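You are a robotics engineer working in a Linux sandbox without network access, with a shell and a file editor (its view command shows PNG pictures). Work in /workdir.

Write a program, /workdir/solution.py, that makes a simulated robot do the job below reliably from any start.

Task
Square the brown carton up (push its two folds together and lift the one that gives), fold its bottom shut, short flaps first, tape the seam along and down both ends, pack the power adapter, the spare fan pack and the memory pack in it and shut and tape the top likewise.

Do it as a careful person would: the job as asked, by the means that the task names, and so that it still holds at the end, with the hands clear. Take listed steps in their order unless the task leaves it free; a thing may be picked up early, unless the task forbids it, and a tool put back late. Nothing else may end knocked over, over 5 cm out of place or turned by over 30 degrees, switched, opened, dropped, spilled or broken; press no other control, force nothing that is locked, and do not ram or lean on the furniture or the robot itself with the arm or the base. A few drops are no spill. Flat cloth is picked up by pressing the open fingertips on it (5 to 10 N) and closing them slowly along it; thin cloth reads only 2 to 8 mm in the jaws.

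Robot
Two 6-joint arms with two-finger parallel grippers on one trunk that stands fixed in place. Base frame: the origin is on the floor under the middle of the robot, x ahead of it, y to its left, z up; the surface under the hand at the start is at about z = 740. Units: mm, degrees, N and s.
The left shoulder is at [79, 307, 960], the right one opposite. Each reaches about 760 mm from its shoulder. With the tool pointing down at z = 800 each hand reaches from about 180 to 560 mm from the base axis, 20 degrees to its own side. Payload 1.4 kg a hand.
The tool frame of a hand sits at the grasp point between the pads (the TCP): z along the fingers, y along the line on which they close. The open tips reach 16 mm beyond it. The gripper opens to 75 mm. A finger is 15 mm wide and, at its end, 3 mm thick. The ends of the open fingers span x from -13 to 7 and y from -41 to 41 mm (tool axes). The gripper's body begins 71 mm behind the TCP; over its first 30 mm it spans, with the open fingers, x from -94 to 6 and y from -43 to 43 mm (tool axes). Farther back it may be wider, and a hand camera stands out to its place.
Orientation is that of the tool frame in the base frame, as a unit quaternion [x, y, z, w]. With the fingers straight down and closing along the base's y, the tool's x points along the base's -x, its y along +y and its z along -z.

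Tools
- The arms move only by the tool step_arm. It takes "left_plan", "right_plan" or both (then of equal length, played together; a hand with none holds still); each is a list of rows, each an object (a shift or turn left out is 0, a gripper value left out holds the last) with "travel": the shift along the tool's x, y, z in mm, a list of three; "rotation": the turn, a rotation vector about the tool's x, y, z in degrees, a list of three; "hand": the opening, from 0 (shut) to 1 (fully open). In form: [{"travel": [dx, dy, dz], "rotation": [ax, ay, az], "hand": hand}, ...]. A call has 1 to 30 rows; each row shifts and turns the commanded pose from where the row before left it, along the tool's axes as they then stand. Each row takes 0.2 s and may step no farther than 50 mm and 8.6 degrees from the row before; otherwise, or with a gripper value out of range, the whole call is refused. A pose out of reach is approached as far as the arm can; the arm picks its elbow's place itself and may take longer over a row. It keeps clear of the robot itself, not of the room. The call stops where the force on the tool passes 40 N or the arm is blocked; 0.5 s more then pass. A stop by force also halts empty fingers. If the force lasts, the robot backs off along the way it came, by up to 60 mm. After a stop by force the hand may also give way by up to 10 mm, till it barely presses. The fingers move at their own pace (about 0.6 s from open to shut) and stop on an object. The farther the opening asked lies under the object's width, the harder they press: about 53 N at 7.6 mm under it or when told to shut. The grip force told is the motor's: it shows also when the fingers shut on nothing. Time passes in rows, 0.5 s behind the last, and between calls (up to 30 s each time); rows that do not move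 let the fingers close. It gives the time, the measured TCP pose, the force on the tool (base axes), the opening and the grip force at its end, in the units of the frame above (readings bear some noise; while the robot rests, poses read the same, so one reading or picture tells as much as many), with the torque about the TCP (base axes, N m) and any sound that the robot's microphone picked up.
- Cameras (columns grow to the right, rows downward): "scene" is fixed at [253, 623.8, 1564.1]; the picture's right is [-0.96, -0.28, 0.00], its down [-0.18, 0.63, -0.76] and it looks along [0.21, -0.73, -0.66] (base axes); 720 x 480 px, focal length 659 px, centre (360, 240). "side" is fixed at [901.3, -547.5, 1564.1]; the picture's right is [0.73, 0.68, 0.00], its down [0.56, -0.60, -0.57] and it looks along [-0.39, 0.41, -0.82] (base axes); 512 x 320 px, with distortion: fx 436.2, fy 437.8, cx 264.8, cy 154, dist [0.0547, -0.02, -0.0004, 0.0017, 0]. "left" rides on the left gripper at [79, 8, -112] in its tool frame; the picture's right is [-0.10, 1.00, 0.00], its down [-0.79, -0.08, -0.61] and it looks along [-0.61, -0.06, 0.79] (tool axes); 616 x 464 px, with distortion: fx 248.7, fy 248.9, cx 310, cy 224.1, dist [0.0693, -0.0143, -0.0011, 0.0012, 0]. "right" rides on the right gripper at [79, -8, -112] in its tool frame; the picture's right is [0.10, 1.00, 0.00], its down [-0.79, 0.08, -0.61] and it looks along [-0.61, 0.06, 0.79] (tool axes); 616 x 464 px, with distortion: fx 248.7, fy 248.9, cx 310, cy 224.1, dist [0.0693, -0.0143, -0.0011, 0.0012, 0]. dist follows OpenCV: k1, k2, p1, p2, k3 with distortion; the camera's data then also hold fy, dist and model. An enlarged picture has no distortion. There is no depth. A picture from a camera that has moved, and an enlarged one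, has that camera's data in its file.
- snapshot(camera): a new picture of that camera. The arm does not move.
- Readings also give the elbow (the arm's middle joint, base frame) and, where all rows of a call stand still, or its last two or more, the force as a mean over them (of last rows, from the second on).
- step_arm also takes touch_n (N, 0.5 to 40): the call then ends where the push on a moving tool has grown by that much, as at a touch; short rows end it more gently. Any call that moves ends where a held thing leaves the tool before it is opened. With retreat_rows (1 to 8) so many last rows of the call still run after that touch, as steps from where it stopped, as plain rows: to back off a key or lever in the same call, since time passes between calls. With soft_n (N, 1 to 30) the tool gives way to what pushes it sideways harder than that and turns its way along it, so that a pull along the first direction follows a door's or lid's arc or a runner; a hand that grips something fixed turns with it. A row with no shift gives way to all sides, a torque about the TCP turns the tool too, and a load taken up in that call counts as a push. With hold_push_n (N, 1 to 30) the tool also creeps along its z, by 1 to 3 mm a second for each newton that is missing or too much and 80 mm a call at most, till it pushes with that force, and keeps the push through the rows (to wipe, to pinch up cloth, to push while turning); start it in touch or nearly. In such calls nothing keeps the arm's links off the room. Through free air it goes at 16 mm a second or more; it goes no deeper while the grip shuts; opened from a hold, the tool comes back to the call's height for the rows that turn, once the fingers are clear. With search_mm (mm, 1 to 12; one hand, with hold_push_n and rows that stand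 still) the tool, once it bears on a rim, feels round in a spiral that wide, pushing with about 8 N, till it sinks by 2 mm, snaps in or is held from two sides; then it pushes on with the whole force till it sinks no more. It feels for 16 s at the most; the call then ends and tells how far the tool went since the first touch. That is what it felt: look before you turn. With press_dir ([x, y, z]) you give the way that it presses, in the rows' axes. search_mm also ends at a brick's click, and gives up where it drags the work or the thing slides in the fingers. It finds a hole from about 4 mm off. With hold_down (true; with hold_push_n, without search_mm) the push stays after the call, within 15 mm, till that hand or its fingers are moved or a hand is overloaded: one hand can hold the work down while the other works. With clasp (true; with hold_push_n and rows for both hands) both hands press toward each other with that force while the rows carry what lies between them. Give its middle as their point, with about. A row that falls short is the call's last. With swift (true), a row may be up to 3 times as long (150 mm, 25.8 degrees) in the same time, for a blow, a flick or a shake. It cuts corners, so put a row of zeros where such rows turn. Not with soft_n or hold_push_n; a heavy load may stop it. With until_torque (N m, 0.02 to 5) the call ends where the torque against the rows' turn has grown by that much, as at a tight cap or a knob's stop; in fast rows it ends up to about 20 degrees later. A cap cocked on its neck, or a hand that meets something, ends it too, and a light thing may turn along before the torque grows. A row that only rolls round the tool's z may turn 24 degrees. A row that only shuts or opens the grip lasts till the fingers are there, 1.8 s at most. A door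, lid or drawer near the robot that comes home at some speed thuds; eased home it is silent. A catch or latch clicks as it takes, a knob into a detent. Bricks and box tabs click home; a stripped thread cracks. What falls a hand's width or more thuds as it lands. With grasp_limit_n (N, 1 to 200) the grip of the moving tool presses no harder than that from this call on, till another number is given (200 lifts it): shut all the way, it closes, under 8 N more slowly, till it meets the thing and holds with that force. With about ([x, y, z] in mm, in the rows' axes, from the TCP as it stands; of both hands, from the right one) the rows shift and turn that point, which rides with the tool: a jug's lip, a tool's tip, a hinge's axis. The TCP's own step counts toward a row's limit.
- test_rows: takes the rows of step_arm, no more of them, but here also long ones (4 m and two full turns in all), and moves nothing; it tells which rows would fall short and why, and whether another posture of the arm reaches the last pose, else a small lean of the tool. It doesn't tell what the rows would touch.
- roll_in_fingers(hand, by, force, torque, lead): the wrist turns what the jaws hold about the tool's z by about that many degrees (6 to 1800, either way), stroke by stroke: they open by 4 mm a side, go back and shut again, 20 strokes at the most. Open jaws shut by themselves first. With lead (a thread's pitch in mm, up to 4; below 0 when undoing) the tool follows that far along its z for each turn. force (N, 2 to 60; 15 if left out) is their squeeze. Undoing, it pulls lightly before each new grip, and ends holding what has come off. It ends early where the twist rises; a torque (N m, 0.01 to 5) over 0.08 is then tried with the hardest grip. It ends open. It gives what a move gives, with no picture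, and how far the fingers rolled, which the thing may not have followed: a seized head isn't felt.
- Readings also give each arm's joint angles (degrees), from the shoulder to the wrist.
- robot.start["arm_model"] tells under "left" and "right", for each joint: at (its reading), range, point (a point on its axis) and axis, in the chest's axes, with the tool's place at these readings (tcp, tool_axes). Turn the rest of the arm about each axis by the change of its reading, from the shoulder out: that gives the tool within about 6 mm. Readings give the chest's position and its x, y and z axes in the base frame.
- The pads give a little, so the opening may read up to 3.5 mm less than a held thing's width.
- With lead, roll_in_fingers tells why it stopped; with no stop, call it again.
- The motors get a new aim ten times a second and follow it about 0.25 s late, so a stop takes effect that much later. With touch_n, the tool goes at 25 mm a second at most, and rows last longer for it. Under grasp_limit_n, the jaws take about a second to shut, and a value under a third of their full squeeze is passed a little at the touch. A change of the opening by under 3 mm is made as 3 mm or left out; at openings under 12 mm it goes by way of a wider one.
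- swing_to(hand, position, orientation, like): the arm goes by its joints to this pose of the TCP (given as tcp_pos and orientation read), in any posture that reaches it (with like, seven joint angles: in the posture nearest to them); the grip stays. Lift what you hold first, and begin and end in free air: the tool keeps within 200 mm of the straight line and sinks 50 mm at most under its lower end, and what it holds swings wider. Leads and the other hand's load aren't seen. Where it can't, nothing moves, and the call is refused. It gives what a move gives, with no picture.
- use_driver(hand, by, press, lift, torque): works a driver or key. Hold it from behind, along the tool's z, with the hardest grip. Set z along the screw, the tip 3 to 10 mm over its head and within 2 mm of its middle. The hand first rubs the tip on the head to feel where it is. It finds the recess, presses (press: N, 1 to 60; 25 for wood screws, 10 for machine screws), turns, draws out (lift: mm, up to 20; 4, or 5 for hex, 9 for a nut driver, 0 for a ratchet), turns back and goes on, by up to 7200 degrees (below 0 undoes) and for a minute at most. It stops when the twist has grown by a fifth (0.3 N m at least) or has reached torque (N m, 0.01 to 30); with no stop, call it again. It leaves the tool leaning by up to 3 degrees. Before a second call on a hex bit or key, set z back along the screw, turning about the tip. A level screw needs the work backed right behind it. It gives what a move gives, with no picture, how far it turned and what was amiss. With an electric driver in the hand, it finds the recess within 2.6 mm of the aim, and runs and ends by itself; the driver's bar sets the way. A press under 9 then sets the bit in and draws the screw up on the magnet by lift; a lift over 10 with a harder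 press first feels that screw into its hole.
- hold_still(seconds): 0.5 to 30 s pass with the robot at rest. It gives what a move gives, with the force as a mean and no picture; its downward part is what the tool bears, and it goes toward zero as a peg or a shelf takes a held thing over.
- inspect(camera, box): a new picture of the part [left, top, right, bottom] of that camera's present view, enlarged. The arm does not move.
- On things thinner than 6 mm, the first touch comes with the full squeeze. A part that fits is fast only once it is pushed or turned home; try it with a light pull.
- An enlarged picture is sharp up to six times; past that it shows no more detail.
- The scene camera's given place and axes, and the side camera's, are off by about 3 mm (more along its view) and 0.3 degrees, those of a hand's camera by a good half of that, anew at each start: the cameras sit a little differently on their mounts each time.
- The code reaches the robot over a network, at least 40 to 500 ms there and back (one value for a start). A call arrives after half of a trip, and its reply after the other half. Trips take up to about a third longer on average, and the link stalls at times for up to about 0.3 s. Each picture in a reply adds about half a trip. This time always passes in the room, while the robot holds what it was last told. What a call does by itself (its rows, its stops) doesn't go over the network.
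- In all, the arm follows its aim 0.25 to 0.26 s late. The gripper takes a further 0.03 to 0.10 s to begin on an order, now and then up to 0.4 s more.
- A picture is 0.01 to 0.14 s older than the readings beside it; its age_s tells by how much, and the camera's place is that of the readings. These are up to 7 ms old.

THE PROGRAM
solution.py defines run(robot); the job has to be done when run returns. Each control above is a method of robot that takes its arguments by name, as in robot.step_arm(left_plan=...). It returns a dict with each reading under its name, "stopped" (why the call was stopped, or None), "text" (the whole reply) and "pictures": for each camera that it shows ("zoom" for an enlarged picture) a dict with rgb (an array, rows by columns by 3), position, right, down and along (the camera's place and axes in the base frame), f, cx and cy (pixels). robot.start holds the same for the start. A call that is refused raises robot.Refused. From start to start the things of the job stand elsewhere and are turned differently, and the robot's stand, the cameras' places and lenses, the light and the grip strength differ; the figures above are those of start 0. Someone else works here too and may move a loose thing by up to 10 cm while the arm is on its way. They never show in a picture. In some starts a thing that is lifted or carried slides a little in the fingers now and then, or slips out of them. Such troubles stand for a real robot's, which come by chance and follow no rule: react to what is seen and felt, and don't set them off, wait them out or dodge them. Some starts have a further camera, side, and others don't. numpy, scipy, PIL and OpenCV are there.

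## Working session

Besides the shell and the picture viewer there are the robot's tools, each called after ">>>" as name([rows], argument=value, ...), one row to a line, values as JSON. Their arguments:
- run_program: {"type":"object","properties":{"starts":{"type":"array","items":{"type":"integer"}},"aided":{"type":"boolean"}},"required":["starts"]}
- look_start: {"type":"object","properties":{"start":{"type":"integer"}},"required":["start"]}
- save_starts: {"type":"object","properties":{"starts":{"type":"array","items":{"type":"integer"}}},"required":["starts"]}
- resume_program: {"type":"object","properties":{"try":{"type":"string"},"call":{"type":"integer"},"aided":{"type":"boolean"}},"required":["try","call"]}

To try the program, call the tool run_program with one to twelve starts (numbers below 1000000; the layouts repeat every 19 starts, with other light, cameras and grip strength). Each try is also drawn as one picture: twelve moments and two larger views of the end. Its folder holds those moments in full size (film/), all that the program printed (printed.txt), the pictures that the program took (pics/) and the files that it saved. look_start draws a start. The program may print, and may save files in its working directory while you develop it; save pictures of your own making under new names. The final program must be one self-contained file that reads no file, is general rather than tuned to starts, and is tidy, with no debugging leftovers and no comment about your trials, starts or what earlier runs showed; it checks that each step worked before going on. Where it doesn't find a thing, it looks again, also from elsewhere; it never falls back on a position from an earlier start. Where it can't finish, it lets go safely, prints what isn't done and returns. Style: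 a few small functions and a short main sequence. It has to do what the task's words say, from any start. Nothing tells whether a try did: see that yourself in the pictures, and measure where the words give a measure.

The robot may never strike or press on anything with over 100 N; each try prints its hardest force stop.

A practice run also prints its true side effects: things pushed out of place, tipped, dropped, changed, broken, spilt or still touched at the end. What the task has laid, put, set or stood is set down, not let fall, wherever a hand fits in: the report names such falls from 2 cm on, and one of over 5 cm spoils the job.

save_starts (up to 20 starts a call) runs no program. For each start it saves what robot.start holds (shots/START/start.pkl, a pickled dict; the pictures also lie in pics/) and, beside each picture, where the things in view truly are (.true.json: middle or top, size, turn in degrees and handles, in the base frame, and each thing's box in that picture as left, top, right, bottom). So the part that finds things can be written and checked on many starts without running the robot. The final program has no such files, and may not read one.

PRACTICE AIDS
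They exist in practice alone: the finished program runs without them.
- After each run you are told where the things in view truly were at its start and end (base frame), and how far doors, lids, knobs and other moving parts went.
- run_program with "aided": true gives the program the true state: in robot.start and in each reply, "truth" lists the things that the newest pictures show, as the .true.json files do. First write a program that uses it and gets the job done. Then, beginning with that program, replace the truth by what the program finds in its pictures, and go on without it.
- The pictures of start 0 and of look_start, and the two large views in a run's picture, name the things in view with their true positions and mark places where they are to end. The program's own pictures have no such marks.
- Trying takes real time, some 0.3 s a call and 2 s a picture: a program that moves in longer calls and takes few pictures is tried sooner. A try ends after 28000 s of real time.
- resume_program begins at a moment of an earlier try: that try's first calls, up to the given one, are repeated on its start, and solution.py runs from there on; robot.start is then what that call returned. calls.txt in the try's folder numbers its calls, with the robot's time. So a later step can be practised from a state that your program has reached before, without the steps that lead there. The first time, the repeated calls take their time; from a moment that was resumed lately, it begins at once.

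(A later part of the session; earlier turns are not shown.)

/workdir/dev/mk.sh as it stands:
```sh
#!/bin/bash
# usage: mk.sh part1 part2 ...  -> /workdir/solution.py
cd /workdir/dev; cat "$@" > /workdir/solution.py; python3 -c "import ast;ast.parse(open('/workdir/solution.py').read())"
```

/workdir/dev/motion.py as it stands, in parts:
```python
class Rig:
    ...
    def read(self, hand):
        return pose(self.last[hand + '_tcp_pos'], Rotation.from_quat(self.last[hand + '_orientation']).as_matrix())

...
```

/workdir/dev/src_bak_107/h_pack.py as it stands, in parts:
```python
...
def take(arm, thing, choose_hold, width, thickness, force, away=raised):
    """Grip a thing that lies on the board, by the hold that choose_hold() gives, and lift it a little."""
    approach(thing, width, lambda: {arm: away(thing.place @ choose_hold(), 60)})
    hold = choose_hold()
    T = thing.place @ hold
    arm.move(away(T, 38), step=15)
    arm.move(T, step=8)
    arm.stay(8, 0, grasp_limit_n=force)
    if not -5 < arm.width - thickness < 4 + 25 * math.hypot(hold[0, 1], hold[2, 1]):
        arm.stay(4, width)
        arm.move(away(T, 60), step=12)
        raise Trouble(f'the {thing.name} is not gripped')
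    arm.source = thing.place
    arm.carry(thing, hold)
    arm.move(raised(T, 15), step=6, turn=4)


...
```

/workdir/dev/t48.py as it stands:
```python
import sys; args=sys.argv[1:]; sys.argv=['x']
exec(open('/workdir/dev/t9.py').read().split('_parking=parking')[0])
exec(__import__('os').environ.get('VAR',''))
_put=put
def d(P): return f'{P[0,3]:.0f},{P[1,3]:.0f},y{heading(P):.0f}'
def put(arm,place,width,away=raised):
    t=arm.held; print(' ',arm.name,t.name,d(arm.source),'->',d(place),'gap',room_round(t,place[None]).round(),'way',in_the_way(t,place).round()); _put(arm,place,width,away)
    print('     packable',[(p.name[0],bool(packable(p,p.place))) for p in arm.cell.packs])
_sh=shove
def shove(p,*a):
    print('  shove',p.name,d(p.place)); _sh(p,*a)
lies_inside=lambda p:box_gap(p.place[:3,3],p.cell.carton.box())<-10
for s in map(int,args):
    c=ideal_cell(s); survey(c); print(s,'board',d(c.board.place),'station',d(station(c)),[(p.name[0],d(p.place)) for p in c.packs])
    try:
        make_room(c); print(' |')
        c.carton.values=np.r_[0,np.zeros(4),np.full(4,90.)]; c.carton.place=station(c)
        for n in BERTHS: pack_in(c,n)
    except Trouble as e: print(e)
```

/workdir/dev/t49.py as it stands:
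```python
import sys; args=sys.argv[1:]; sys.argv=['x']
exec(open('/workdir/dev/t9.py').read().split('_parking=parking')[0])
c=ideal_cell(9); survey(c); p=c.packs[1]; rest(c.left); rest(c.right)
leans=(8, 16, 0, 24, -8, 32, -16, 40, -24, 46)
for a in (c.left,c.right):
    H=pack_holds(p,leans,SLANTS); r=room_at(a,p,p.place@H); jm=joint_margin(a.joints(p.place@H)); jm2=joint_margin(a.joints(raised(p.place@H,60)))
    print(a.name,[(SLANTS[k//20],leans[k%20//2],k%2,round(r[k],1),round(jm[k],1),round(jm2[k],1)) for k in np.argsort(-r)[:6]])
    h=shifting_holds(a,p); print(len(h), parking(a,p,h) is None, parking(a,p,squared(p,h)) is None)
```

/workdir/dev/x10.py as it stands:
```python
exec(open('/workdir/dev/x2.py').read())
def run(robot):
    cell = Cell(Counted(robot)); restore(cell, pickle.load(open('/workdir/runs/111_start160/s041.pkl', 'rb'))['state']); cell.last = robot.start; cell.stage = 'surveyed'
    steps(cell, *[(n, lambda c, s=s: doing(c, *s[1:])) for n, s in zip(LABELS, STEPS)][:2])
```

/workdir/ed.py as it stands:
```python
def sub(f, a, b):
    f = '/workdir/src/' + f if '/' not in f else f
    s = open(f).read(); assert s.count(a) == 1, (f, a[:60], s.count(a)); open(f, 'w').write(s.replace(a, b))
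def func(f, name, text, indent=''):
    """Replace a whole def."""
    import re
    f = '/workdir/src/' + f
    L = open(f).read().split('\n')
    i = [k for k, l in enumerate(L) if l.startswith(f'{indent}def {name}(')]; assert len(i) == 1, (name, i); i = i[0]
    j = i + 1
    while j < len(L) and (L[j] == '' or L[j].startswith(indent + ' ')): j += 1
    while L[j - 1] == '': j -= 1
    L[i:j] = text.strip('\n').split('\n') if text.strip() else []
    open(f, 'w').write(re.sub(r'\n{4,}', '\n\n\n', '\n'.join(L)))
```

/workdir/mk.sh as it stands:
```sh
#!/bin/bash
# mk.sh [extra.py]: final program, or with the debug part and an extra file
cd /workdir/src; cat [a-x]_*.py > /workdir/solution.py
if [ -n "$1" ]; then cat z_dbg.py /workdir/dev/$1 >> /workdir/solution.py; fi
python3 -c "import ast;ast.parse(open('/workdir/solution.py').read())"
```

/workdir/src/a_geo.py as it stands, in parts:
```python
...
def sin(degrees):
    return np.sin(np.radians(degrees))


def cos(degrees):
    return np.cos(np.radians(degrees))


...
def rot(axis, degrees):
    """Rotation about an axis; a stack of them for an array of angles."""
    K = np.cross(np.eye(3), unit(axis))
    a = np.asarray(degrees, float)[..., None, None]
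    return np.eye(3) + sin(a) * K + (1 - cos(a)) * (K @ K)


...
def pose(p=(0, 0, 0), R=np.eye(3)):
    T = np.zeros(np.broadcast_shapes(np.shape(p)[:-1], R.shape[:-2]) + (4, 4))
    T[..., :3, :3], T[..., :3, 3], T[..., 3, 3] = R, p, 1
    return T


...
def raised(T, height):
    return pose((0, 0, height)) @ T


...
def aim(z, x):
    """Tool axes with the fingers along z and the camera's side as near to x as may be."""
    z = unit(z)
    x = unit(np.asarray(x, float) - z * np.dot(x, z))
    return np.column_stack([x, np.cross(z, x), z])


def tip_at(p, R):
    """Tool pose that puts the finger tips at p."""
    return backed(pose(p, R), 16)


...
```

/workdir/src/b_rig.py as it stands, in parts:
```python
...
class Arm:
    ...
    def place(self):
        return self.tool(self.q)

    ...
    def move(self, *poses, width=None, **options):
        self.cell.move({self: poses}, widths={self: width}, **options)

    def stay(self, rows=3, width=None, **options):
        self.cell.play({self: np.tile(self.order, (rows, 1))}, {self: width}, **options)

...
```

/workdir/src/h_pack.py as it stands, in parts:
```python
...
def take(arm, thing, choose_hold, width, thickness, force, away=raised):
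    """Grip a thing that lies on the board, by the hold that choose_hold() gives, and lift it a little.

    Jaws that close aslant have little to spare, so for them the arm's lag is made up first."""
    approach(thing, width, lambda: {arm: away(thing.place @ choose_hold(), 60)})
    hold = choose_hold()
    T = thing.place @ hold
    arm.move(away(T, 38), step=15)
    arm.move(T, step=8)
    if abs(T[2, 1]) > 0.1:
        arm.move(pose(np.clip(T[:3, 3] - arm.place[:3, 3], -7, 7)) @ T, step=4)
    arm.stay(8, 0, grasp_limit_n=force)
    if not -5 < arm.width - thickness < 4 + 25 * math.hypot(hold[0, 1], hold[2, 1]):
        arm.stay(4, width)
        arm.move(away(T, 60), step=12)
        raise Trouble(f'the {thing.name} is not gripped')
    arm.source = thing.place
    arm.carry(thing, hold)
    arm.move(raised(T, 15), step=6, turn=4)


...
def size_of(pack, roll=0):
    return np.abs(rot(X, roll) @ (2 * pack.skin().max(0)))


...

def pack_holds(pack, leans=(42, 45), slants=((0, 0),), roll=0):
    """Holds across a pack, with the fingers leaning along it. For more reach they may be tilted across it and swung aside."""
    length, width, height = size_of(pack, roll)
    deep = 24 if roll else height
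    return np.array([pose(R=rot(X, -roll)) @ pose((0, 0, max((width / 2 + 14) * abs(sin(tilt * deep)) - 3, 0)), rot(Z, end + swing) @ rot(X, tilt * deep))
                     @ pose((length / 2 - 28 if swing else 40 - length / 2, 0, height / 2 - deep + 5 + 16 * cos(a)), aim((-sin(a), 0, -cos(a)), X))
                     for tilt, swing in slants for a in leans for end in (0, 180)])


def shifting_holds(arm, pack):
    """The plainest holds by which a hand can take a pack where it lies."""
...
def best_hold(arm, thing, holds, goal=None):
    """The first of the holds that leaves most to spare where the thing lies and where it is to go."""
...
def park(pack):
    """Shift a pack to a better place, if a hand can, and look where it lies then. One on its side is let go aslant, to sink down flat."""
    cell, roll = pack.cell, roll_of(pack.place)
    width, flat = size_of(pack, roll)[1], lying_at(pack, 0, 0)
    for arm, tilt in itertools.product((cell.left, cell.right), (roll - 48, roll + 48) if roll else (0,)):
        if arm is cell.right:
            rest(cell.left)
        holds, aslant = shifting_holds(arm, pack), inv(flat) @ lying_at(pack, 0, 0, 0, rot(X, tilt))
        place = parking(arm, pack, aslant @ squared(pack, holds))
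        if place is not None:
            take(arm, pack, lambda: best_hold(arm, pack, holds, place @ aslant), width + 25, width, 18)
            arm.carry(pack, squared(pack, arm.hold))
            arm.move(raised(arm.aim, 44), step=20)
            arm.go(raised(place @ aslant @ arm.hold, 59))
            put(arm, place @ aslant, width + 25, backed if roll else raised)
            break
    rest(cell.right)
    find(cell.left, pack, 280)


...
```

```bash
cd /workdir && cut -c1-100 runs/113_start160/log.txt
```

```text
see1 scene power adapter NO
see2 left power adapter NO
see3 left power adapter 0.87/75 d1.7 err -1,0,-2 0.4
[105] l 335,-48,111 F0,0,0 w71 | 380,-330,753 y90 t0 88,0,?,0,0
[106] l 335,-12,110 F0,-2,1 w71 | 380,-330,753 y90 t0 88,0,?,0,0
[107] l 335,-12,110 F-3,-5,1 w71 | 380,-330,753 y90 t0 88,0,?,0,0
[108] l 331,-22,112 F-1,-10,4 | 380,-330,753 y90 t0 88,0,?,0,0
[109] l 334,-12,111 F0,-5,2 w71 | 380,-330,753 y90 t0 88,0,?,0,0
[110] l 338,-65,111 F1,0,0 w71 | 380,-330,753 y90 t0 88,0,?,0,0
TROUBLE the power adapter is not gripped < take park make_room doing steps
PRINT Trouble: the power adapter is not gripped.
[111] l 338,-146,120 F1,0,0 w71 | 380,-330,753 y90 t0 88,0,?,0,0
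[112] r -71,-304,90 F0,1,1 w75 | 380,-330,753 y90 t0 88,0,?,0,0
see4 left carton 1.00/168 d1.6 err 1,-1,2,0 T 88,0,?,0,0 E 88,0,0,0,0
see5 scene power adapter NO
see6 left power adapter NO
see7 left power adapter 0.96/75 d1.2 err -2,0,-2 0.4
see8 scene power adapter NO
see9 left power adapter NO
see10 left power adapter NO
see11 left power adapter 0.97/28 d3.8 err 0,-1,-1 0.8
[134] l 339,-49,102 F0,0,0 w71 | 380,-330,753 y90 t0 88,0,?,0,0
[135] l 337,-13,101 F-3,-2,-1 w71 | 380,-330,753 y90 t0 88,0,?,0,0
[136] l 338,-11,100 F-1,-2,0 w71 | 380,-330,753 y90 t0 88,0,?,0,0
[137] l 337,-23,111 F-2,-6,2 | 380,-330,753 y90 t0 88,0,?,0,0
[138] l 336,-13,105 F0,-1,1 w72 | 380,-330,753 y90 t0 88,0,?,0,0
[139] l 340,-64,105 F1,0,0 w72 | 380,-330,753 y90 t0 88,0,?,0,0
TROUBLE the power adapter is not gripped < take park make_room doing steps
PRINT Trouble: the power adapter is not gripped.
[140] l 333,-145,106 F2,1,2 w72 | 380,-330,753 y90 t0 88,0,?,0,0
[141] r -70,-305,90 F-1,1,0 w75 | 380,-330,753 y90 t0 88,0,?,0,0
see12 left carton 0.99/168 d1.6 err 1,-1,2,0 T 88,0,?,0,0 E 88,0,0,0,0
see13 scene power adapter NO
see14 left power adapter 0.94/60 d1.5 err -1,4,-2 -0.6
[153] l 340,-45,95 F-2,1,-1 w72 | 380,-330,753 y90 t0 88,0,?,0,0
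[154] l 338,-12,93 F0,-2,1 w72 | 380,-330,753 y90 t0 88,0,?,0,0
[155] l 338,-12,93 F-2,-4,1 w72 | 380,-330,753 y90 t0 88,0,?,0,0
[156] l 335,-22,97 F0,-9,2 | 380,-330,753 y90 t0 88,0,?,0,0
[157] l 337,-13,93 F1,-2,0 w71 | 380,-330,753 y90 t0 88,0,?,0,0
[158] l 342,-67,94 F0,1,0 w71 | 380,-330,753 y90 t0 88,0,?,0,0
TROUBLE the power adapter is not gripped < take park make_room doing steps
PRINT Trouble: the power adapter is not gripped.
[159] l 342,-146,101 F-3,0,-1 w71 | 380,-330,753 y90 t0 88,0,?,0,0
[160] r -70,-305,90 F-1,0,0 w75 | 380,-330,753 y90 t0 88,0,?,0,0
see15 left carton 0.96/26 d6.4 err 1,-1,2,0 T 88,0,?,0,0 E 88,0,0,0,0
see16 left carton 1.00/109 d2.5 err 2,0,2,0 T 88,0,?,0,0 E 88,0,0,0,0
see17 scene power adapter NO
see18 left power adapter NO
see19 left power adapter 0.97/66 d1.4 err -1,-1,-2 -0.2
see20 scene power adapter NO
see21 left power adapter 0.94/46 d2.2 err 0,3,-3 -0.2
[179] l 339,-49,86 F-1,0,0 w71 | 380,-330,753 y90 t0 88,0,?,0,0
[180] l 340,-12,86 F0,-2,0 w71 | 380,-330,753 y90 t0 88,0,?,0,0
[181] l 340,-11,85 F-2,-4,1 w71 | 380,-330,753 y90 t0 88,0,?,0,0
[182] l 338,-22,96 F-2,-8,4 | 380,-330,753 y90 t0 88,0,?,0,0
[183] l 337,-12,88 F0,-2,1 w71 | 380,-330,753 y90 t0 88,0,?,0,0
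[184] l 343,-63,88 F3,0,2 w71 | 380,-330,753 y90 t0 88,0,?,0,0
TROUBLE the power adapter is not gripped < take park make_room doing steps
PRINT Trouble: the power adapter is not gripped.
[185] l 338,-143,91 F1,0,1 w71 | 380,-330,753 y90 t0 88,0,?,0,0
[186] r -70,-305,90 F1,1,1 w75 | 380,-330,753 y90 t0 88,0,?,0,0
see22 left carton 1.00/167 d1.7 err 1,-1,2,0 T 88,0,?,0,0 E 88,0,0,0,0
see23 scene power adapter NO
see24 left power adapter 0.98/51 d2.0 err 0,4,-3 -0.2
[198] l 343,-50,80 F1,0,1 w71 | 380,-330,753 y90 t0 88,0,?,0,0
[199] l 344,-12,80 F1,-2,1 w71 | 380,-330,753 y90 t0 88,0,?,0,0
[200] l 343,-12,80 F-1,-3,1 w71 | 380,-330,753 y90 t0 88,0,?,0,0
[201] l 341,-22,89 F-2,-8,3 | 380,-330,753 y90 t0 88,0,?,0,0
[202] l 340,-12,84 F-2,-2,2 w71 | 380,-330,753 y90 t0 88,0,?,0,0
[203] l 346,-64,84 F-1,1,0 w71 | 380,-330,753 y90 t0 88,0,?,0,0
TROUBLE the power adapter is not gripped < take park make_room doing steps
PRINT Trouble: the power adapter is not gripped.
[204] l 342,-147,87 F-1,0,-3 w71 | 380,-330,753 y90 t0 88,0,?,0,0
[205] r -69,-306,89 F-1,-2,-1 w75 | 380,-330,753 y90 t0 88,0,?,0,0
see25 left carton 1.00/28 d6.1 err 1,-1,2,0 T 88,0,?,0,0 E 88,0,0,0,0
see26 left carton 1.00/111 d2.4 err 2,0,2,1 T 88,0,?,0,0 E 88,0,0,0,0
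see27 scene power adapter NO
see28 left power adapter 0.96/46 d2.0 err 0,3,-3 0.1
[219] l 304,-34,47 F-1,0,-1 w71 | 380,-330,753 y90 t0 88,0,?,0,0
[220] l 292,-13,37 F0,-4,2 w71 | 380,-330,753 y90 t0 88,0,?,0,0
[221] l 291,-11,40 F-1,-3,1 w46 | 380,-330,753 y90 t0 88,0,?,0,0
[222] l 298,-13,45 F0,1,0 w46 | 380,-330,753 y90 t0 88,0,?,0,0
[223] l 307,-49,52 F1,4,2 w46 | 380,-330,753 y90 t0 88,0,?,0,0
[225] l 290,-15,116 F1,1,0 w46 | 380,-330,753 y90 t0 88,0,?,0,0
[226] l 289,-10,117 F8,-12,4 w46 | 380,-330,753 y90 t0 88,0,?,0,0
[227] l 289,-9,117 F8,-12,4 w46 | 380,-330,753 y90 t0 88,0,?,0,0
[228] l 292,1,118 F1,0,0 w71 | 380,-330,753 y90 t0 88,0,?,0,0
[229] l 289,-57,117 F-2,1,-1 w71 | 380,-330,753 y90 t0 88,0,?,0,0
see29 left power adapter 0.98/92 d1.0 err -1,-3,0 -0.2
STATE err 2,0,2,1 T 88,0,?,0,0 E 88,0,0,0,0
CHECKPOINT room 233 t 526.4
```

```bash
cd /workdir && cat > /tmp/e2.py <<'E'
exec(open('/workdir/ed.py').read())
sub('h_pack.py', '''lift it a little.

    Jaws that close aslant have little to spare, so for them the arm's lag is made up first."""''', '''lift it a little."""''')
sub('h_pack.py', '''    if abs(T[2, 1]) > 0.1:
        arm.move(pose(np.clip(T[:3, 3] - arm.place[:3, 3], -7, 7)) @ T, step=4)
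''', '')
func('h_pack.py', 'pack_holds', '''def pack_holds(pack, leans=(42, 45), slants=((0, 0),), roll=0):
    """Holds across a pack, with the fingers leaning along it. For more reach they may be tilted across it and swung about its middle."""
    length, width, height = size_of(pack, roll)
    deep, holds = 24 if roll else height, []
    for (tilt, swing), lean, end in itertools.product(slants, leans, (0, 180)):
        slant = pose((0, 0, max((width / 2 + 14) * abs(sin(tilt * deep)) - 3, 0)), rot(Z, end + swing) @ rot(X, tilt * deep))
        along = length / 2 - 42 if swing else 40 - length / 2 - 16 * sin(lean)
        holds.append(slant @ tip_at((along, 0, height / 2 - deep + 5), aim((-sin(lean), 0, -cos(lean)), X)))
    return pose(R=rot(X, -roll)) @ np.array(holds)
''')
sub('h_pack.py', "best_hold(arm, pack, holds, place @ aslant), width + 25, width, 18)", "best_hold(arm, pack, holds, place @ aslant), width + 29, width, 18)")
E
python3 /tmp/e2.py; grep -n "def tip_at" -A4 src/*.py; export OMP_NUM_THREADS=1; python3 dev/t48.py 9 8; python3 dev/t49.py | sed 's/np.float64//g' | cut -c1-300;  ./mk.sh x10.py
```

```text
src/a_geo.py:114:def tip_at(p, R):
src/a_geo.py-115-    """Tool pose that puts the finger tips at p."""
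src/a_geo.py-116-    return backed(pose(p, R), 16)
src/a_geo.py-117-
src/a_geo.py-118-
9 board 556,-258,y0 station 486,-83,y133 [('f', '429,-16,y-25'), ('p', '690,-16,y81'), ('m', '677,125,y-5')]
  left fan pack 429,-16,y-25 -> 431,127,y-55 gap [149.] way -14.0
     packable [('f', True), ('p', False), ('m', True)]
  right power adapter 690,-16,y81 -> 581,52,y96 gap [31.] way 5.0
     packable [('f', True), ('p', False), ('m', True)]
  left power adapter 581,52,y96 -> 581,52,y126 gap [49.] way -13.0
     packable [('f', True), ('p', True), ('m', True)]
 |
8 board 410,-330,y0 station 422,-158,y133 [('f', '357,-94,y177'), ('p', '502,-68,y3'), ('m', '350,10,y-99')]
  left fan pack 357,-94,y177 -> 485,55,y162 gap [58.] way -31.0
     packable [('f', True), ('p', False), ('m', False)]
  left power adapter 502,-68,y3 -> 260,-20,y78 gap [36.] way -12.0
     packable [('f', True), ('p', True), ('m', False)]
  left memory pack 350,10,y-99 -> 360,55,y-24 gap [28.] way -12.0
     packable [('f', True), ('p', True), ('m', True)]
 |
left [((-0.6, 24), 46, np.int64(0), (-26.0), (-18.7), (-22.0)), ((-0.6, 24), 40, np.int64(0), (-36.6), (-28.2), (-32.6)), ((-0.5, 16), 46, np.int64(0), (-45.1), (-37.3), (-41.1)), ((-0.6, 24), 32, np.int64(0), (-52.9), (-43.4), (-48.9)), ((-0.5, 16), 40, np.int64(0), (-53.8), (-45.0), (-49.8)), ((-0
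0 True True
right [((0.6, -24), 46, np.int64(1), (4.6), (21.6), (18.4)), ((0.5, -16), 46, np.int64(1), (-3.7), (7.6), (0.3)), ((0.6, -24), 40, np.int64(1), (-16.2), (2.2), (-12.2)), ((0.5, -16), 40, np.int64(1), (-25.6), (-17.2), (-21.6)), ((0.6, -24), 32, np.int64(1), (-37.7), (-28.3), (-33.7)), ((0.5, -16), 3
1 False False
```

>>> resume_program(try="111_start160", call=98, aided=true)

```text
start 160: the program ran to its end; ended at 366 s after 73 calls; force stops 0; side effects: none; picture: runs/114_start160/film.png
truly, at the start (base frame, mm): brown carton middle [380.0, -255.0, 750.0], turned -90.0 degrees; power adapter middle [502.0, -68.0, 763.0], turned -87.0 degrees; brown carton inside top [340.0, -255.0, 826.0], turned -90.0 degrees; spare fan pack middle [357.0, -94.0, 761.0], turned 87.0 degrees; memory pack middle [350.0, 10.0, 758.0], turned 171.0 degrees; brown carton back bottom flap middle [296.0, -405.0, 759.0], turned to 0.0 degrees (shut 90.0, open 0.0); brown carton front bottom flap middle [296.0, -255.0, 750.0], turned to 0.0 degrees (shut 90.0, open 0.0); brown carton left bottom flap middle [300.0, -220.0, 756.0], turned to 0.0 degrees (shut 90.0, open 0.0); brown carton back wall middle [380.0, -405.0, 759.0], turned to 178.0 degrees (shut 90.0, open 0.0); brown carton left wall middle [380.0, -220.0, 756.0], turned to 2.0 degrees (shut 90.0, open 0.0); grey work board middle [410.0, -330.0, 744.0], turned -90.0 degrees; brown carton back top flap middle [464.0, -405.0, 759.0], turned to 0.0 degrees (shut 90.0, open 0.0); brown carton front top flap middle [464.0, -255.0, 750.0], turned to 0.0 degrees (shut 90.0, open 0.0); brown carton left top flap middle [460.0, -220.0, 756.0], turned to 0.0 degrees (shut 90.0, open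 0.0); red tape gun middle [406.0, -638.0, 777.0], turned 6.0 degrees
truly, at the end (base frame, mm): brown carton middle [380.0, -255.0, 750.0], turned -90.0 degrees; power adapter middle [270.0, -20.0, 763.0], turned 3.0 degrees; brown carton inside top [341.0, -255.0, 826.0], turned -90.0 degrees; spare fan pack middle [488.0, 53.0, 761.0], turned 72.0 degrees; memory pack middle [336.0, 53.0, 758.0], turned -164.0 degrees; brown carton back bottom flap middle [296.0, -405.0, 759.0], turned to 0.0 degrees (shut 90.0, open 0.0); brown carton back wall middle [380.0, -405.0, 759.0], turned to 178.0 degrees (shut 90.0, open 0.0); brown carton front bottom flap middle [296.0, -255.0, 750.0], turned to 0.0 degrees (shut 90.0, open 0.0); grey work board middle [410.0, -330.0, 744.0], turned -90.0 degrees; brown carton back top flap middle [464.0, -405.0, 759.0], turned to 0.0 degrees (shut 90.0, open 0.0); brown carton left bottom flap middle [300.0, -220.0, 756.0], turned to 0.0 degrees (shut 90.0, open 0.0); brown carton left wall middle [380.0, -220.0, 756.0], turned to 2.0 degrees (shut 90.0, open 0.0); brown carton front top flap middle [464.0, -255.0, 750.0], turned to 0.0 degrees (shut 90.0, open 0.0); brown carton left top flap middle [460.0, -220.0, 756.0], turned to 0.0 degrees (shut 90.0, open 0.0); red tape gun middle [406.0, -638.0, 777.0], turned 6.0 degrees
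truly, parts that move: brown carton back bottom flap turns from 90 (shut) to 0 (open) degrees: 0 at the start, 0 to 0 on the way, 0 at the end; brown carton front bottom flap turns from 90 (shut) to 0 (open) degrees: 0 at the start, 0 to 0 on the way, 0 at the end; brown carton left bottom flap turns from 90 (shut) to 0 (open) degrees: 0 at the start, 0 to 0 on the way, 0 at the end; brown carton back wall turns from 90 (shut) to 0 (open) degrees: 178 at the start, 178 to 178 on the way, 178 at the end; brown carton left wall turns from 90 (shut) to 0 (open) degrees: 2 at the start, 2 to 2 on the way, 2 at the end; brown carton back top flap turns from 90 (shut) to 0 (open) degrees: 0 at the start, 0 to 0 on the way, 0 at the end; brown carton front top flap turns from 90 (shut) to 0 (open) degrees: 0 at the start, 0 to 0 on the way, 0 at the end; brown carton left top flap turns from 90 (shut) to 0 (open) degrees: 0 at the start, 0 to 0 on the way, 0 at the end
Trouble: the power adapter is not gripped.
```

```bash
cd /workdir && cut -c1-100 runs/114_start160/log.txt
```

```text
see1 scene power adapter NO
see2 left power adapter NO
see3 left power adapter 0.87/85 d1.3 err -1,0,0 0.3
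[105] l 324,-50,105 F-1,0,0 w75 | 380,-330,753 y90 t0 88,0,?,0,0
[106] l 325,-11,104 F-1,-1,0 w75 | 380,-330,753 y90 t0 88,0,?,0,0
      [107] stopped in row 5 (left hand): the held thing left the tool; the commanded pose is now th
[108] l 320,-20,108 F-2,-8,4 w14 | 380,-330,753 y90 t0 88,0,?,0,0
[109] l 329,-9,105 F1,0,2 w75 | 380,-330,753 y90 t0 88,0,?,0,0
[110] l 329,-65,105 F-2,1,0 w75 | 380,-330,753 y90 t0 88,0,?,0,0
TROUBLE the power adapter is not gripped < take park make_room doing steps
PRINT Trouble: the power adapter is not gripped.
[111] l 330,-145,112 F3,1,1 w75 | 380,-330,753 y90 t0 88,0,?,0,0
[112] r -70,-305,90 F-1,-2,-1 w75 | 380,-330,753 y90 t0 88,0,?,0,0
see4 left carton 1.00/24 d6.9 err 1,0,2,0 T 88,0,?,0,0 E 88,0,0,0,0
see5 left carton 1.00/111 d2.5 err 1,0,2,0 T 88,0,?,0,0 E 88,0,0,0,0
see6 scene power adapter NO
see7 left power adapter NO
see8 left power adapter 0.94/79 d1.4 err -1,0,-1 -0.4
see9 scene power adapter NO
see10 left power adapter NO
see11 left power adapter 0.87/74 d1.5 err 0,2,-2 0.3
[134] l 333,-48,101 F1,-1,0 w75 | 380,-330,753 y90 t0 88,0,?,0,0
[135] l 330,-11,100 F1,0,0 w75 | 380,-330,753 y90 t0 88,0,?,0,0
[136] l 335,-12,100 F0,-1,-1 w52 | 380,-330,753 y90 t0 88,0,?,0,0
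[137] l 334,-18,103 F-1,2,0 w48 | 380,-330,753 y90 t0 88,0,?,0,0
[138] l 333,-61,103 F1,2,0 w47 | 380,-330,753 y90 t0 88,0,?,0,0
[140] l 324,-27,116 F0,1,0 w47 | 380,-330,753 y90 t0 88,0,?,0,0
[141] l 325,-19,115 F1,-7,1 w47 | 380,-330,753 y90 t0 88,0,?,0,0
[142] l 325,-19,115 F2,-7,2 w47 | 380,-330,753 y90 t0 88,0,?,0,0
[143] l 322,-15,114 F0,-1,0 w71 | 380,-330,753 y90 t0 88,0,?,0,0
[144] l 325,-65,116 F1,-1,0 w71 | 380,-330,753 y90 t0 88,0,?,0,0
see12 left power adapter 0.95/91 d1.0 err -2,-1,0 0.4
see13 scene memory pack NO
see14 left memory pack 0.95/115 d0.7 err -1,0,-1 0.0
see15 left memory pack 1.00/90 d1.1 err -1,-1,-1 0.4
see16 scene memory pack NO
see17 left memory pack 1.00/105 d0.9 err 0,0,-1 0.3
[157] l 371,-39,28 F1,0,0 w71 | 380,-330,753 y90 t0 88,0,?,0,0
[158] l 372,-2,29 F0,0,1 w71 | 380,-330,753 y90 t0 88,0,?,0,0
[159] l 373,-1,30 F0,0,0 w43 | 380,-330,753 y90 t0 88,0,?,0,0
[160] l 373,-13,29 F-1,2,0 w43 | 380,-330,753 y90 t0 88,0,?,0,0
[161] l 372,-56,30 F1,2,0 w43 | 380,-330,753 y90 t0 88,0,?,0,0
[163] l 387,-19,44 F0,1,0 w43 | 380,-330,753 y90 t0 88,0,?,0,0
[164] l 386,-3,45 F-1,0,-2 w43 | 380,-330,753 y90 t0 88,0,?,0,0
[165] l 388,-1,45 F-2,0,0 w43 | 380,-330,753 y90 t0 88,0,?,0,0
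[166] l 388,-1,45 F0,0,1 w69 | 380,-330,753 y90 t0 88,0,?,0,0
[167] l 391,-56,48 F0,1,0 w69 | 380,-330,753 y90 t0 88,0,?,0,0
see18 left memory pack 0.84/70 d1.1 err -1,0,0 -0.8
STATE err 1,0,2,0 T 88,0,?,0,0 E 88,0,0,0,0
CHECKPOINT room 171 t 365.6
```

```bash
cd /workdir && cat > /tmp/e2.py <<'E'
exec(open('/workdir/ed.py').read())
sub('h_pack.py', '''lift it a little."""''', '''lift it a little.

    Tilted jaws are pressed down, so that the lower finger sweeps the board and the upper one does not miss a pack."""''')
sub('h_pack.py', '''    arm.move(T, step=8)
    arm.stay(8, 0, grasp''', '''    arm.move(T if thing is arm.cell.gun else raised(T, -25 * abs(T[2, 1])), step=8)
    arm.stay(8, 0, grasp''')
E
python3 /tmp/e2.py; ./mk.sh x10.py
```

```text
(no output)
```

>>> resume_program(try="111_start160", call=98, aided=true)

```text
start 160: the program ran to its end; ended at 306 s after 39 calls; force stops 0; side effects: none; picture: runs/115_start160/film.png
truly, at the start (base frame, mm): brown carton middle [380.0, -255.0, 750.0], turned -90.0 degrees; power adapter middle [502.0, -68.0, 763.0], turned -87.0 degrees; brown carton inside top [340.0, -255.0, 826.0], turned -90.0 degrees; spare fan pack middle [357.0, -94.0, 761.0], turned 87.0 degrees; memory pack middle [350.0, 10.0, 758.0], turned 171.0 degrees; brown carton back bottom flap middle [296.0, -405.0, 759.0], turned to 0.0 degrees (shut 90.0, open 0.0); brown carton front bottom flap middle [296.0, -255.0, 750.0], turned to 0.0 degrees (shut 90.0, open 0.0); brown carton left bottom flap middle [300.0, -220.0, 756.0], turned to 0.0 degrees (shut 90.0, open 0.0); brown carton back wall middle [380.0, -405.0, 759.0], turned to 178.0 degrees (shut 90.0, open 0.0); brown carton left wall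 middle [380.0, -220.0, 756.0], turned to 2.0 degrees (shut 90.0, open 0.0); grey work board middle [410.0, -330.0, 744.0], turned -90.0 degrees; brown carton back top flap middle [464.0, -405.0, 759.0], turned to 0.0 degrees (shut 90.0, open 0.0); brown carton front top flap middle [464.0, -255.0, 750.0], turned to 0.0 degrees (shut 90.0, open 0.0); brown carton left top flap middle [460.0, -220.0, 756.0], turned to 0.0 degrees (shut 90.0, open 0.0); red tape gun middle [406.0, -638.0, 777.0], turned 6.0 degrees
truly, at the end (base frame, mm): brown carton middle [380.0, -255.0, 750.0], turned -90.0 degrees; power adapter middle [279.0, -19.0, 763.0], turned 5.0 degrees; brown carton inside top [340.0, -255.0, 826.0], turned -90.0 degrees; spare fan pack middle [488.0, 53.0, 761.0], turned 72.0 degrees; memory pack middle [363.0, 57.0, 758.0], turned -112.0 degrees; brown carton back bottom flap middle [296.0, -405.0, 759.0], turned to 0.0 degrees (shut 90.0, open 0.0); brown carton back wall middle [380.0, -405.0, 759.0], turned to 178.0 degrees (shut 90.0, open 0.0); brown carton front bottom flap middle [296.0, -255.0, 750.0], turned to 0.0 degrees (shut 90.0, open 0.0); grey work board middle [410.0, -330.0, 744.0], turned -90.0 degrees; brown carton back top flap middle [464.0, -405.0, 759.0], turned to 0.0 degrees (shut 90.0, open 0.0); brown carton left bottom flap middle [300.0, -220.0, 756.0], turned to 0.0 degrees (shut 90.0, open 0.0); brown carton left wall middle [380.0, -220.0, 756.0], turned to 2.0 degrees (shut 90.0, open 0.0); brown carton front top flap middle [464.0, -255.0, 750.0], turned to 0.0 degrees (shut 90.0, open 0.0); brown carton left top flap middle [460.0, -220.0, 756.0], turned to 0.0 degrees (shut 90.0, open 0.0); red tape gun middle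 [406.0, -638.0, 777.0], turned 6.0 degrees
truly, parts that move: brown carton back bottom flap turns from 90 (shut) to 0 (open) degrees: 0 at the start, 0 to 0 on the way, 0 at the end; brown carton front bottom flap turns from 90 (shut) to 0 (open) degrees: 0 at the start, 0 to 0 on the way, 0 at the end; brown carton left bottom flap turns from 90 (shut) to 0 (open) degrees: 0 at the start, 0 to 0 on the way, 0 at the end; brown carton back wall turns from 90 (shut) to 0 (open) degrees: 178 at the start, 178 to 178 on the way, 178 at the end; brown carton left wall turns from 90 (shut) to 0 (open) degrees: 2 at the start, 2 to 2 on the way, 2 at the end; brown carton back top flap turns from 90 (shut) to 0 (open) degrees: 0 at the start, 0 to 0 on the way, 0 at the end; brown carton front top flap turns from 90 (shut) to 0 (open) degrees: 0 at the start, 0 to 0 on the way, 0 at the end; brown carton left top flap turns from 90 (shut) to 0 (open) degrees: 0 at the start, 0 to 0 on the way, 0 at the end
```

```bash
cd /workdir && cut -c1-100 runs/115_start160/log.txt
```

```text
see1 scene power adapter NO
see2 left power adapter NO
see3 left power adapter 0.85/82 d1.2 err -1,0,0 0.4
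[105] l 325,-50,104 F-1,0,0 w75 | 380,-330,753 y90 t0 88,0,?,0,0
[106] l 325,-7,105 F1,-6,1 w75 | 380,-330,753 y90 t0 88,0,?,0,0
[107] l 329,-8,101 F0,-3,-2 w55 | 380,-330,753 y90 t0 88,0,?,0,0
[108] l 330,-21,104 F1,2,0 w48 | 380,-330,753 y90 t0 88,0,?,0,0
[109] l 329,-64,105 F1,2,0 w48 | 380,-330,753 y90 t0 88,0,?,0,0
[111] l 326,-29,115 F2,-2,0 w46 | 380,-330,753 y90 t0 88,0,?,0,0
[112] l 328,-20,113 F3,-6,1 w46 | 380,-330,753 y90 t0 88,0,?,0,0
[113] l 328,-20,113 F2,-8,1 w46 | 380,-330,753 y90 t0 88,0,?,0,0
[114] l 324,-12,114 F0,-1,0 w71 | 380,-330,753 y90 t0 88,0,?,0,0
[115] l 326,-67,115 F0,1,0 w71 | 380,-330,753 y90 t0 88,0,?,0,0
see4 left power adapter 0.91/87 d1.1 err -3,0,0 0.4
see5 scene memory pack NO
see6 left memory pack 0.99/81 d1.2 err -3,0,0 -0.1
[123] l 351,-45,43 F-2,-1,-3 w71 | 380,-330,753 y90 t0 88,0,?,0,0
[124] l 352,-6,42 F0,-3,0 w71 | 380,-330,753 y90 t0 88,0,?,0,0
[125] l 351,-6,45 F0,-3,-1 w46 | 380,-330,753 y90 t0 88,0,?,0,0
[126] l 350,-19,45 F-1,1,1 w46 | 380,-330,753 y90 t0 88,0,?,0,0
[127] l 351,-63,44 F-1,1,-2 w46 | 380,-330,753 y90 t0 88,0,?,0,0
[129] l 384,-25,19 F0,0,0 w46 | 380,-330,753 y90 t0 88,0,?,0,0
[130] l 385,-9,21 F0,0,-1 w46 | 380,-330,753 y90 t0 88,0,?,0,0
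[131] l 387,-7,23 F1,-1,0 w46 | 380,-330,753 y90 t0 88,0,?,0,0
[132] l 387,-6,23 F1,-1,0 w70 | 380,-330,753 y90 t0 88,0,?,0,0
[133] l 389,-62,25 F0,1,0 w70 | 380,-330,753 y90 t0 88,0,?,0,0
see7 left memory pack 0.99/80 d1.1 err -1,-1,0 -0.7
STATE err 1,0,2,0 T 88,0,?,0,0 E 88,0,0,0,0
CHECKPOINT room 137 t 305.0
```

```bash
cd /workdir && export OMP_NUM_THREADS=1 && python3 dev/t14.py 2>&1 | cut -c1-60 | tail -19; timeout 380 python3 dev/t43.py 0 60 2>&1 | cut -c1-150 | awk '{print}' > /tmp/t43a.txt; grep -c OK /tmp/t43a.txt; grep -v OK /tmp/t43a.txt; grep " T\| S" /tmp/t43a.txt | head
```

```text
0 OK 3323 --- lay_tapeR[26,4,99]
1 OK 3220 - lay_tapeR[24,4,99]
2 OK 3191 -- stand_upL[12,3,99] lay_tapeR[23,0,99]
3 OK 3251 -- push_foldL[45,0,0] lay_tapeR[26,4,99]
4 OK 3294 -- push_foldL[46,0,0] lay_tapeR[24,4,99]
5 OK 3289 -- lay_tapeR[25,4,99]
6 OK 3429 --- lay_tapeR[24,4,99]
7 OK 3149 - stand_upL[13,4,99] lay_tapeR[24,4,99]
8 OK 3388 --- lay_tapeR[24,4,99]
9 OK 3445 --- fold_shorR[11,64,-22] crease_leR[11,49,-24] fo
10 OK 3323 -- lay_tapeR[24,4,99]
11 OK 3316 -- lay_tapeR[24,4,99]
12 OK 3245 - lay_tapeR[24,4,99]
13 OK 3226 - lay_tapeR[25,4,99]
14 OK 3310 -- crease_leR[11,49,-20] lay_tapeR[27,4,99]
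15 OK 3155 - push_foldL[47,0,0] lay_tapeR[24,4,99]
16 OK 3295 -- fold_shorR[11,64,-20] crease_leR[11,49,-24] fo
17 OK 3196 - lay_tapeR[24,4,99]
18 OK 3242 - lay_tapeR[24,4,99]
60
```

```bash
cd /workdir && export OMP_NUM_THREADS=1 && timeout 560 python3 dev/t43.py 1000 1060 2>&1 | cut -c1-190 > /tmp/t43b.txt; wc -l /tmp/t43b.txt; grep -c OK /tmp/t43b.txt; grep -v OK /tmp/t43b.txt; grep " T\| S" /tmp/t43b.txt | grep OK | head
```

```text
60 /tmp/t43b.txt
60
1021 L16 n5 OK 12s  !p605,36 lf654,130 !f680,107 lp404,130 lm579,180 | IN lm579,180 S659,115,-26 lf629,80 IN IN
1052 L9 n3 OK 7s  lf431,127 rp581,52 lp581,52 !p568,24 S590,62,35 | IN IN IN
```

```bash
cd /workdir && export OMP_NUM_THREADS=1 && timeout 570 python3 dev/t30.py p 0 60 2>&1 | cut -c1-170 > /tmp/t30.txt; wc -l < /tmp/t30.txt; grep -c " OK " /tmp/t30.txt; grep -v " OK " /tmp/t30.txt; ./mk.sh; cp solution.py dev/solution_116.py; wc solution.py
```

```text
60
60
 2008 12423 95509 solution.py
```

>>> run_program(starts=[167,168,169,170,171,172,173,174,175,176,177,178])

```text
start 167: the program ran to its end; ended at 1222 s after 532 calls; force stops 0; side effects: none; picture: runs/116_start167/film.png
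truly, at the start (base frame, mm): brown carton middle [375.0, -129.0, 750.0], turned -90.0 degrees; power adapter middle [526.0, 106.0, 763.0], turned -71.0 degrees; brown carton inside top [335.0, -129.0, 826.0], turned -90.0 degrees; spare fan pack middle [302.0, 67.0, 761.0], turned -155.0 degrees; memory pack middle [420.0, 240.0, 757.0], turned -104.0 degrees; brown carton left wall middle [375.0, -94.0, 756.0], turned to 2.0 degrees (shut 90.0, open 0.0); brown carton front bottom flap middle [291.0, -129.0, 750.0], turned to 0.0 degrees (shut 90.0, open 0.0); grey work board middle [405.0, -204.0, 744.0], turned -90.0 degrees; brown carton left bottom flap middle [295.0, -94.0, 756.0], turned to 0.0 degrees (shut 90.0, open 0.0); brown carton back wall middle [375.0, -279.0, 759.0], turned to 178.0 degrees (shut 90.0, open 0.0); brown carton back bottom flap middle [292.0, -279.0, 759.0], turned to 0.0 degrees (shut 90.0, open 0.0); brown carton front top flap middle [459.0, -128.0, 750.0], turned to 0.0 degrees (shut 90.0, open 0.0); brown carton left top flap middle [455.0, -93.0, 756.0], turned to 0.0 degrees (shut 90.0, open 0.0); brown carton back top flap middle [459.0, -278.0, 759.0], turned to 0.0 degrees (shut 90.0, open 0.0); brown carton right wall middle [375.0, -314.0, 752.0], turned to 2.0 degrees (shut 90.0, open 0.0); brown carton right bottom flap middle [296.0, -314.0, 752.0], turned to -0.0 degrees (shut 90.0, open 0.0)
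truly, at the end (base frame, mm): brown carton middle [478.0, -69.0, 795.0], turned -48.0 degrees; power adapter middle [421.0, -187.0, 770.0], turned -136.0 degrees; brown carton inside top [421.0, -120.0, 756.0], turned -48.0 degrees; spare fan pack middle [489.0, -146.0, 768.0], turned -138.0 degrees; memory pack middle [477.0, -151.0, 791.0], turned -139.0 degrees; red tape gun middle [401.0, -511.0, 777.0], turned 6.0 degrees; brown carton back wall middle [368.0, -176.0, 795.0], turned to 92.5 degrees (shut 90.0, open 0.0); brown carton back top flap middle [397.0, -151.0, 841.0], turned to 90.3 degrees (shut 90.0, open 0.0); brown carton right top flap middle [471.0, -179.0, 837.0], turned to 90.0 degrees (shut 90.0, open 0.0); grey work board middle [406.0, -204.0, 744.0], turned -90.0 degrees; brown carton right wall middle [498.0, -206.0, 795.0], turned to 87.5 degrees (shut 90.0, open 0.0); brown carton back bottom flap middle [397.0, -151.0, 750.0], turned to 90.0 degrees (shut 90.0, open 0.0); brown carton front top flap middle [450.0, -95.0, 841.0], turned to 90.3 degrees (shut 90.0, open 0.0); brown carton left top flap middle [375.0, -67.0, 835.0], turned to 94.0 degrees (shut 90.0, open 0.0); brown carton left wall middle [349.0, -39.0, 795.0], turned to 87.5 degrees (shut 90.0, open 0.0); brown carton left bottom flap middle [375.0, -67.0, 755.0], turned to 91.3 degrees (shut 90.0, open 0.0)
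truly, parts that move: brown carton left wall turns from 90 (shut) to 0 (open) degrees: 2 at the start, 2 to 135 on the way, 87.5 at the end; brown carton front bottom flap turns from 90 (shut) to 0 (open) degrees: 0 at the start, -5 to 90.4 on the way, 90 at the end; brown carton left bottom flap turns from 90 (shut) to 0 (open) degrees: 0 at the start, 0 to 172 on the way, 91.3 at the end; brown carton back wall turns from 90 (shut) to 0 (open) degrees: 178 at the start, 45 to 178 on the way, 92.5 at the end; brown carton back bottom flap turns from 90 (shut) to 0 (open) degrees: 0 at the start, -12.8 to 90.3 on the way, 90 at the end; brown carton front top flap turns from 90 (shut) to 0 (open) degrees: 0 at the start, -8.2 to 90.3 on the way, 90.3 at the end; brown carton left top flap turns from 90 (shut) to 0 (open) degrees: 0 at the start, 0 to 172 on the way, 94 at the end; brown carton back top flap turns from 90 (shut) to 0 (open) degrees: 0 at the start, 0 to 90.4 on the way, 90.3 at the end
Trouble: the power adapter lies where it cannot be gripped.
The carton is packed and taped.

start 168: the program ran to its end; ended at 1197 s after 514 calls; force stops 0; side effects: none; picture: runs/116_start168/film.png
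truly, at the start (base frame, mm): brown carton middle [529.0, -128.0, 750.0], turned -95.0 degrees; power adapter middle [643.0, 33.0, 763.0], turned -86.0 degrees; brown carton inside top [490.0, -125.0, 826.0], turned -95.0 degrees; spare fan pack middle [667.0, 137.0, 761.0], turned 150.0 degrees; memory pack middle [549.0, 171.0, 758.0], turned -50.0 degrees; brown carton front bottom flap middle [445.0, -121.0, 750.0], turned to 0.0 degrees (shut 90.0, open 0.0); brown carton left bottom flap middle [453.0, -86.0, 756.0], turned to 0.0 degrees (shut 90.0, open 0.0); brown carton back bottom flap middle [432.0, -270.0, 759.0], turned to 0.0 degrees (shut 90.0, open 0.0); brown carton right bottom flap middle [432.0, -305.0, 752.0], turned to -0.0 degrees (shut 90.0, open 0.0); brown carton left wall middle [532.0, -93.0, 756.0], turned to 2.0 degrees (shut 90.0, open 0.0); brown carton back wall middle [515.0, -278.0, 759.0], turned to 178.0 degrees (shut 90.0, open 0.0); brown carton right wall middle [512.0, -313.0, 752.0], turned to 2.0 degrees (shut 90.0, open 0.0); grey work board middle [554.0, -230.0, 744.0], turned -89.0 degrees; brown carton left top flap middle [612.0, -101.0, 756.0], turned to 0.0 degrees (shut 90.0, open 0.0); brown carton front top flap middle [612.0, -136.0, 750.0], turned to 0.0 degrees (shut 90.0, open 0.0); brown carton back top flap middle [599.0, -285.0, 759.0], turned to 0.0 degrees (shut 90.0, open 0.0)
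truly, at the end (base frame, mm): brown carton middle [543.0, -37.0, 795.0], turned -48.0 degrees; power adapter middle [485.0, -154.0, 770.0], turned -138.0 degrees; brown carton inside top [486.0, -88.0, 756.0], turned -48.0 degrees; spare fan pack middle [555.0, -115.0, 768.0], turned 42.0 degrees; memory pack middle [540.0, -118.0, 791.0], turned 41.0 degrees; brown carton back wall middle [433.0, -144.0, 795.0], turned to 92.5 degrees (shut 90.0, open 0.0); brown carton back top flap middle [462.0, -119.0, 841.0], turned to 90.3 degrees (shut 90.0, open 0.0); brown carton right top flap middle [536.0, -147.0, 837.0], turned to 90.0 degrees (shut 90.0, open 0.0); red tape gun middle [554.0, -542.0, 777.0], turned 6.0 degrees; grey work board middle [555.0, -231.0, 744.0], turned -89.0 degrees; brown carton right wall middle [563.0, -174.0, 795.0], turned to 87.5 degrees (shut 90.0, open 0.0); brown carton back bottom flap middle [462.0, -119.0, 750.0], turned to 90.0 degrees (shut 90.0, open 0.0); brown carton left top flap middle [440.0, -35.0, 833.0], turned to 96.8 degrees (shut 90.0, open 0.0); brown carton right bottom flap middle [536.0, -147.0, 753.0], turned to 89.7 degrees (shut 90.0, open 0.0); brown carton front top flap middle [515.0, -63.0, 841.0], turned to 90.3 degrees (shut 90.0, open 0.0)
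truly, parts that move: brown carton front bottom flap turns from 90 (shut) to 0 (open) degrees: 0 at the start, -3.4 to 90.4 on the way, 90 at the end; brown carton left bottom flap turns from 90 (shut) to 0 (open) degrees: 0 at the start, 0 to 172 on the way, 90.7 at the end; brown carton back bottom flap turns from 90 (shut) to 0 (open) degrees: 0 at the start, -11.2 to 90.3 on the way, 90 at the end; brown carton right bottom flap turns from 90 (shut) to 0 (open) degrees: -0 at the start, -0 to 104.9 on the way, 89.7 at the end; brown carton left wall turns from 90 (shut) to 0 (open) degrees: 2 at the start, 2 to 135 on the way, 87.5 at the end; brown carton back wall turns from 90 (shut) to 0 (open) degrees: 178 at the start, 45 to 178 on the way, 92.5 at the end; brown carton right wall turns from 90 (shut) to 0 (open) degrees: 2 at the start, 2 to 135 on the way, 87.5 at the end; brown carton left top flap turns from 90 (shut) to 0 (open) degrees: 0 at the start, 0 to 170.6 on the way, 96.8 at the end
The carton is packed and taped.

start 169: the program ran to its end; ended at 652 s after 310 calls; force stops 0; side effects: none; picture: runs/116_start169/film.png
truly, at the start (base frame, mm): brown carton middle [380.0, -155.0, 750.0], turned -90.0 degrees; power adapter middle [521.0, 80.0, 763.0], turned 72.0 degrees; brown carton inside top [340.0, -155.0, 826.0], turned -90.0 degrees; spare fan pack middle [333.0, 8.0, 761.0], turned -106.0 degrees; memory pack middle [347.0, 149.0, 758.0], turned 93.0 degrees; brown carton back bottom flap middle [296.0, -305.0, 759.0], turned to 0.0 degrees (shut 90.0, open 0.0); brown carton back wall middle [380.0, -305.0, 759.0], turned to 178.0 degrees (shut 90.0, open 0.0); brown carton front bottom flap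 middle [296.0, -155.0, 750.0], turned to 0.0 degrees (shut 90.0, open 0.0); brown carton left bottom flap middle [300.0, -120.0, 756.0], turned to 0.0 degrees (shut 90.0, open 0.0); grey work board middle [410.0, -230.0, 744.0], turned -90.0 degrees; brown carton right bottom flap middle [300.0, -340.0, 752.0], turned to -0.0 degrees (shut 90.0, open 0.0); brown carton left wall middle [380.0, -120.0, 756.0], turned to 2.0 degrees (shut 90.0, open 0.0); brown carton right wall middle [380.0, -340.0, 752.0], turned to 2.0 degrees (shut 90.0, open 0.0); brown carton back top flap middle [464.0, -305.0, 759.0], turned to 0.0 degrees (shut 90.0, open 0.0); brown carton front top flap middle [464.0, -155.0, 750.0], turned to 0.0 degrees (shut 90.0, open 0.0); brown carton left top flap middle [460.0, -120.0, 756.0], turned to 0.0 degrees (shut 90.0, open 0.0)
truly, at the end (base frame, mm): power adapter middle [521.0, 81.0, 763.0], turned 71.0 degrees; brown carton inside top [340.0, -155.0, 826.0], turned -90.0 degrees; spare fan pack middle [498.0, 38.0, 776.0], turned 70.0 degrees; memory pack middle [347.0, 149.0, 758.0], turned 93.0 degrees; brown carton right bottom flap middle [300.0, -340.0, 752.0], turned to -0.0 degrees (shut 90.0, open 0.0); brown carton back bottom flap middle [296.0, -305.0, 759.0], turned to 0.0 degrees (shut 90.0, open 0.0); brown carton right wall middle [380.0, -340.0, 752.0], turned to 2.0 degrees (shut 90.0, open 0.0); brown carton back wall middle [380.0, -305.0, 759.0], turned to 178.0 degrees (shut 90.0, open 0.0); red tape gun middle [406.0, -538.0, 777.0], turned 6.0 degrees; brown carton right top flap middle [460.0, -340.0, 752.0], turned to -0.0 degrees (shut 90.0, open 0.0); brown carton back top flap middle [464.0, -305.0, 759.0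], turned to 0.0 degrees (shut 90.0, open 0.0); grey work board middle [410.0, -230.0, 744.0], turned -90.0 degrees; brown carton front bottom flap middle [296.0, -155.0, 750.0], turned to 0.0 degrees (shut 90.0, open 0.0); brown carton left bottom flap middle [300.0, -120.0, 756.0], turned to 0.0 degrees (shut 90.0, open 0.0); brown carton left wall middle [380.0, -120.0, 756.0], turned to 2.0 degrees (shut 90.0, open 0.0); brown carton front top flap middle [464.0, -155.0, 750.0], turned to 0.0 degrees (shut 90.0, open 0.0)
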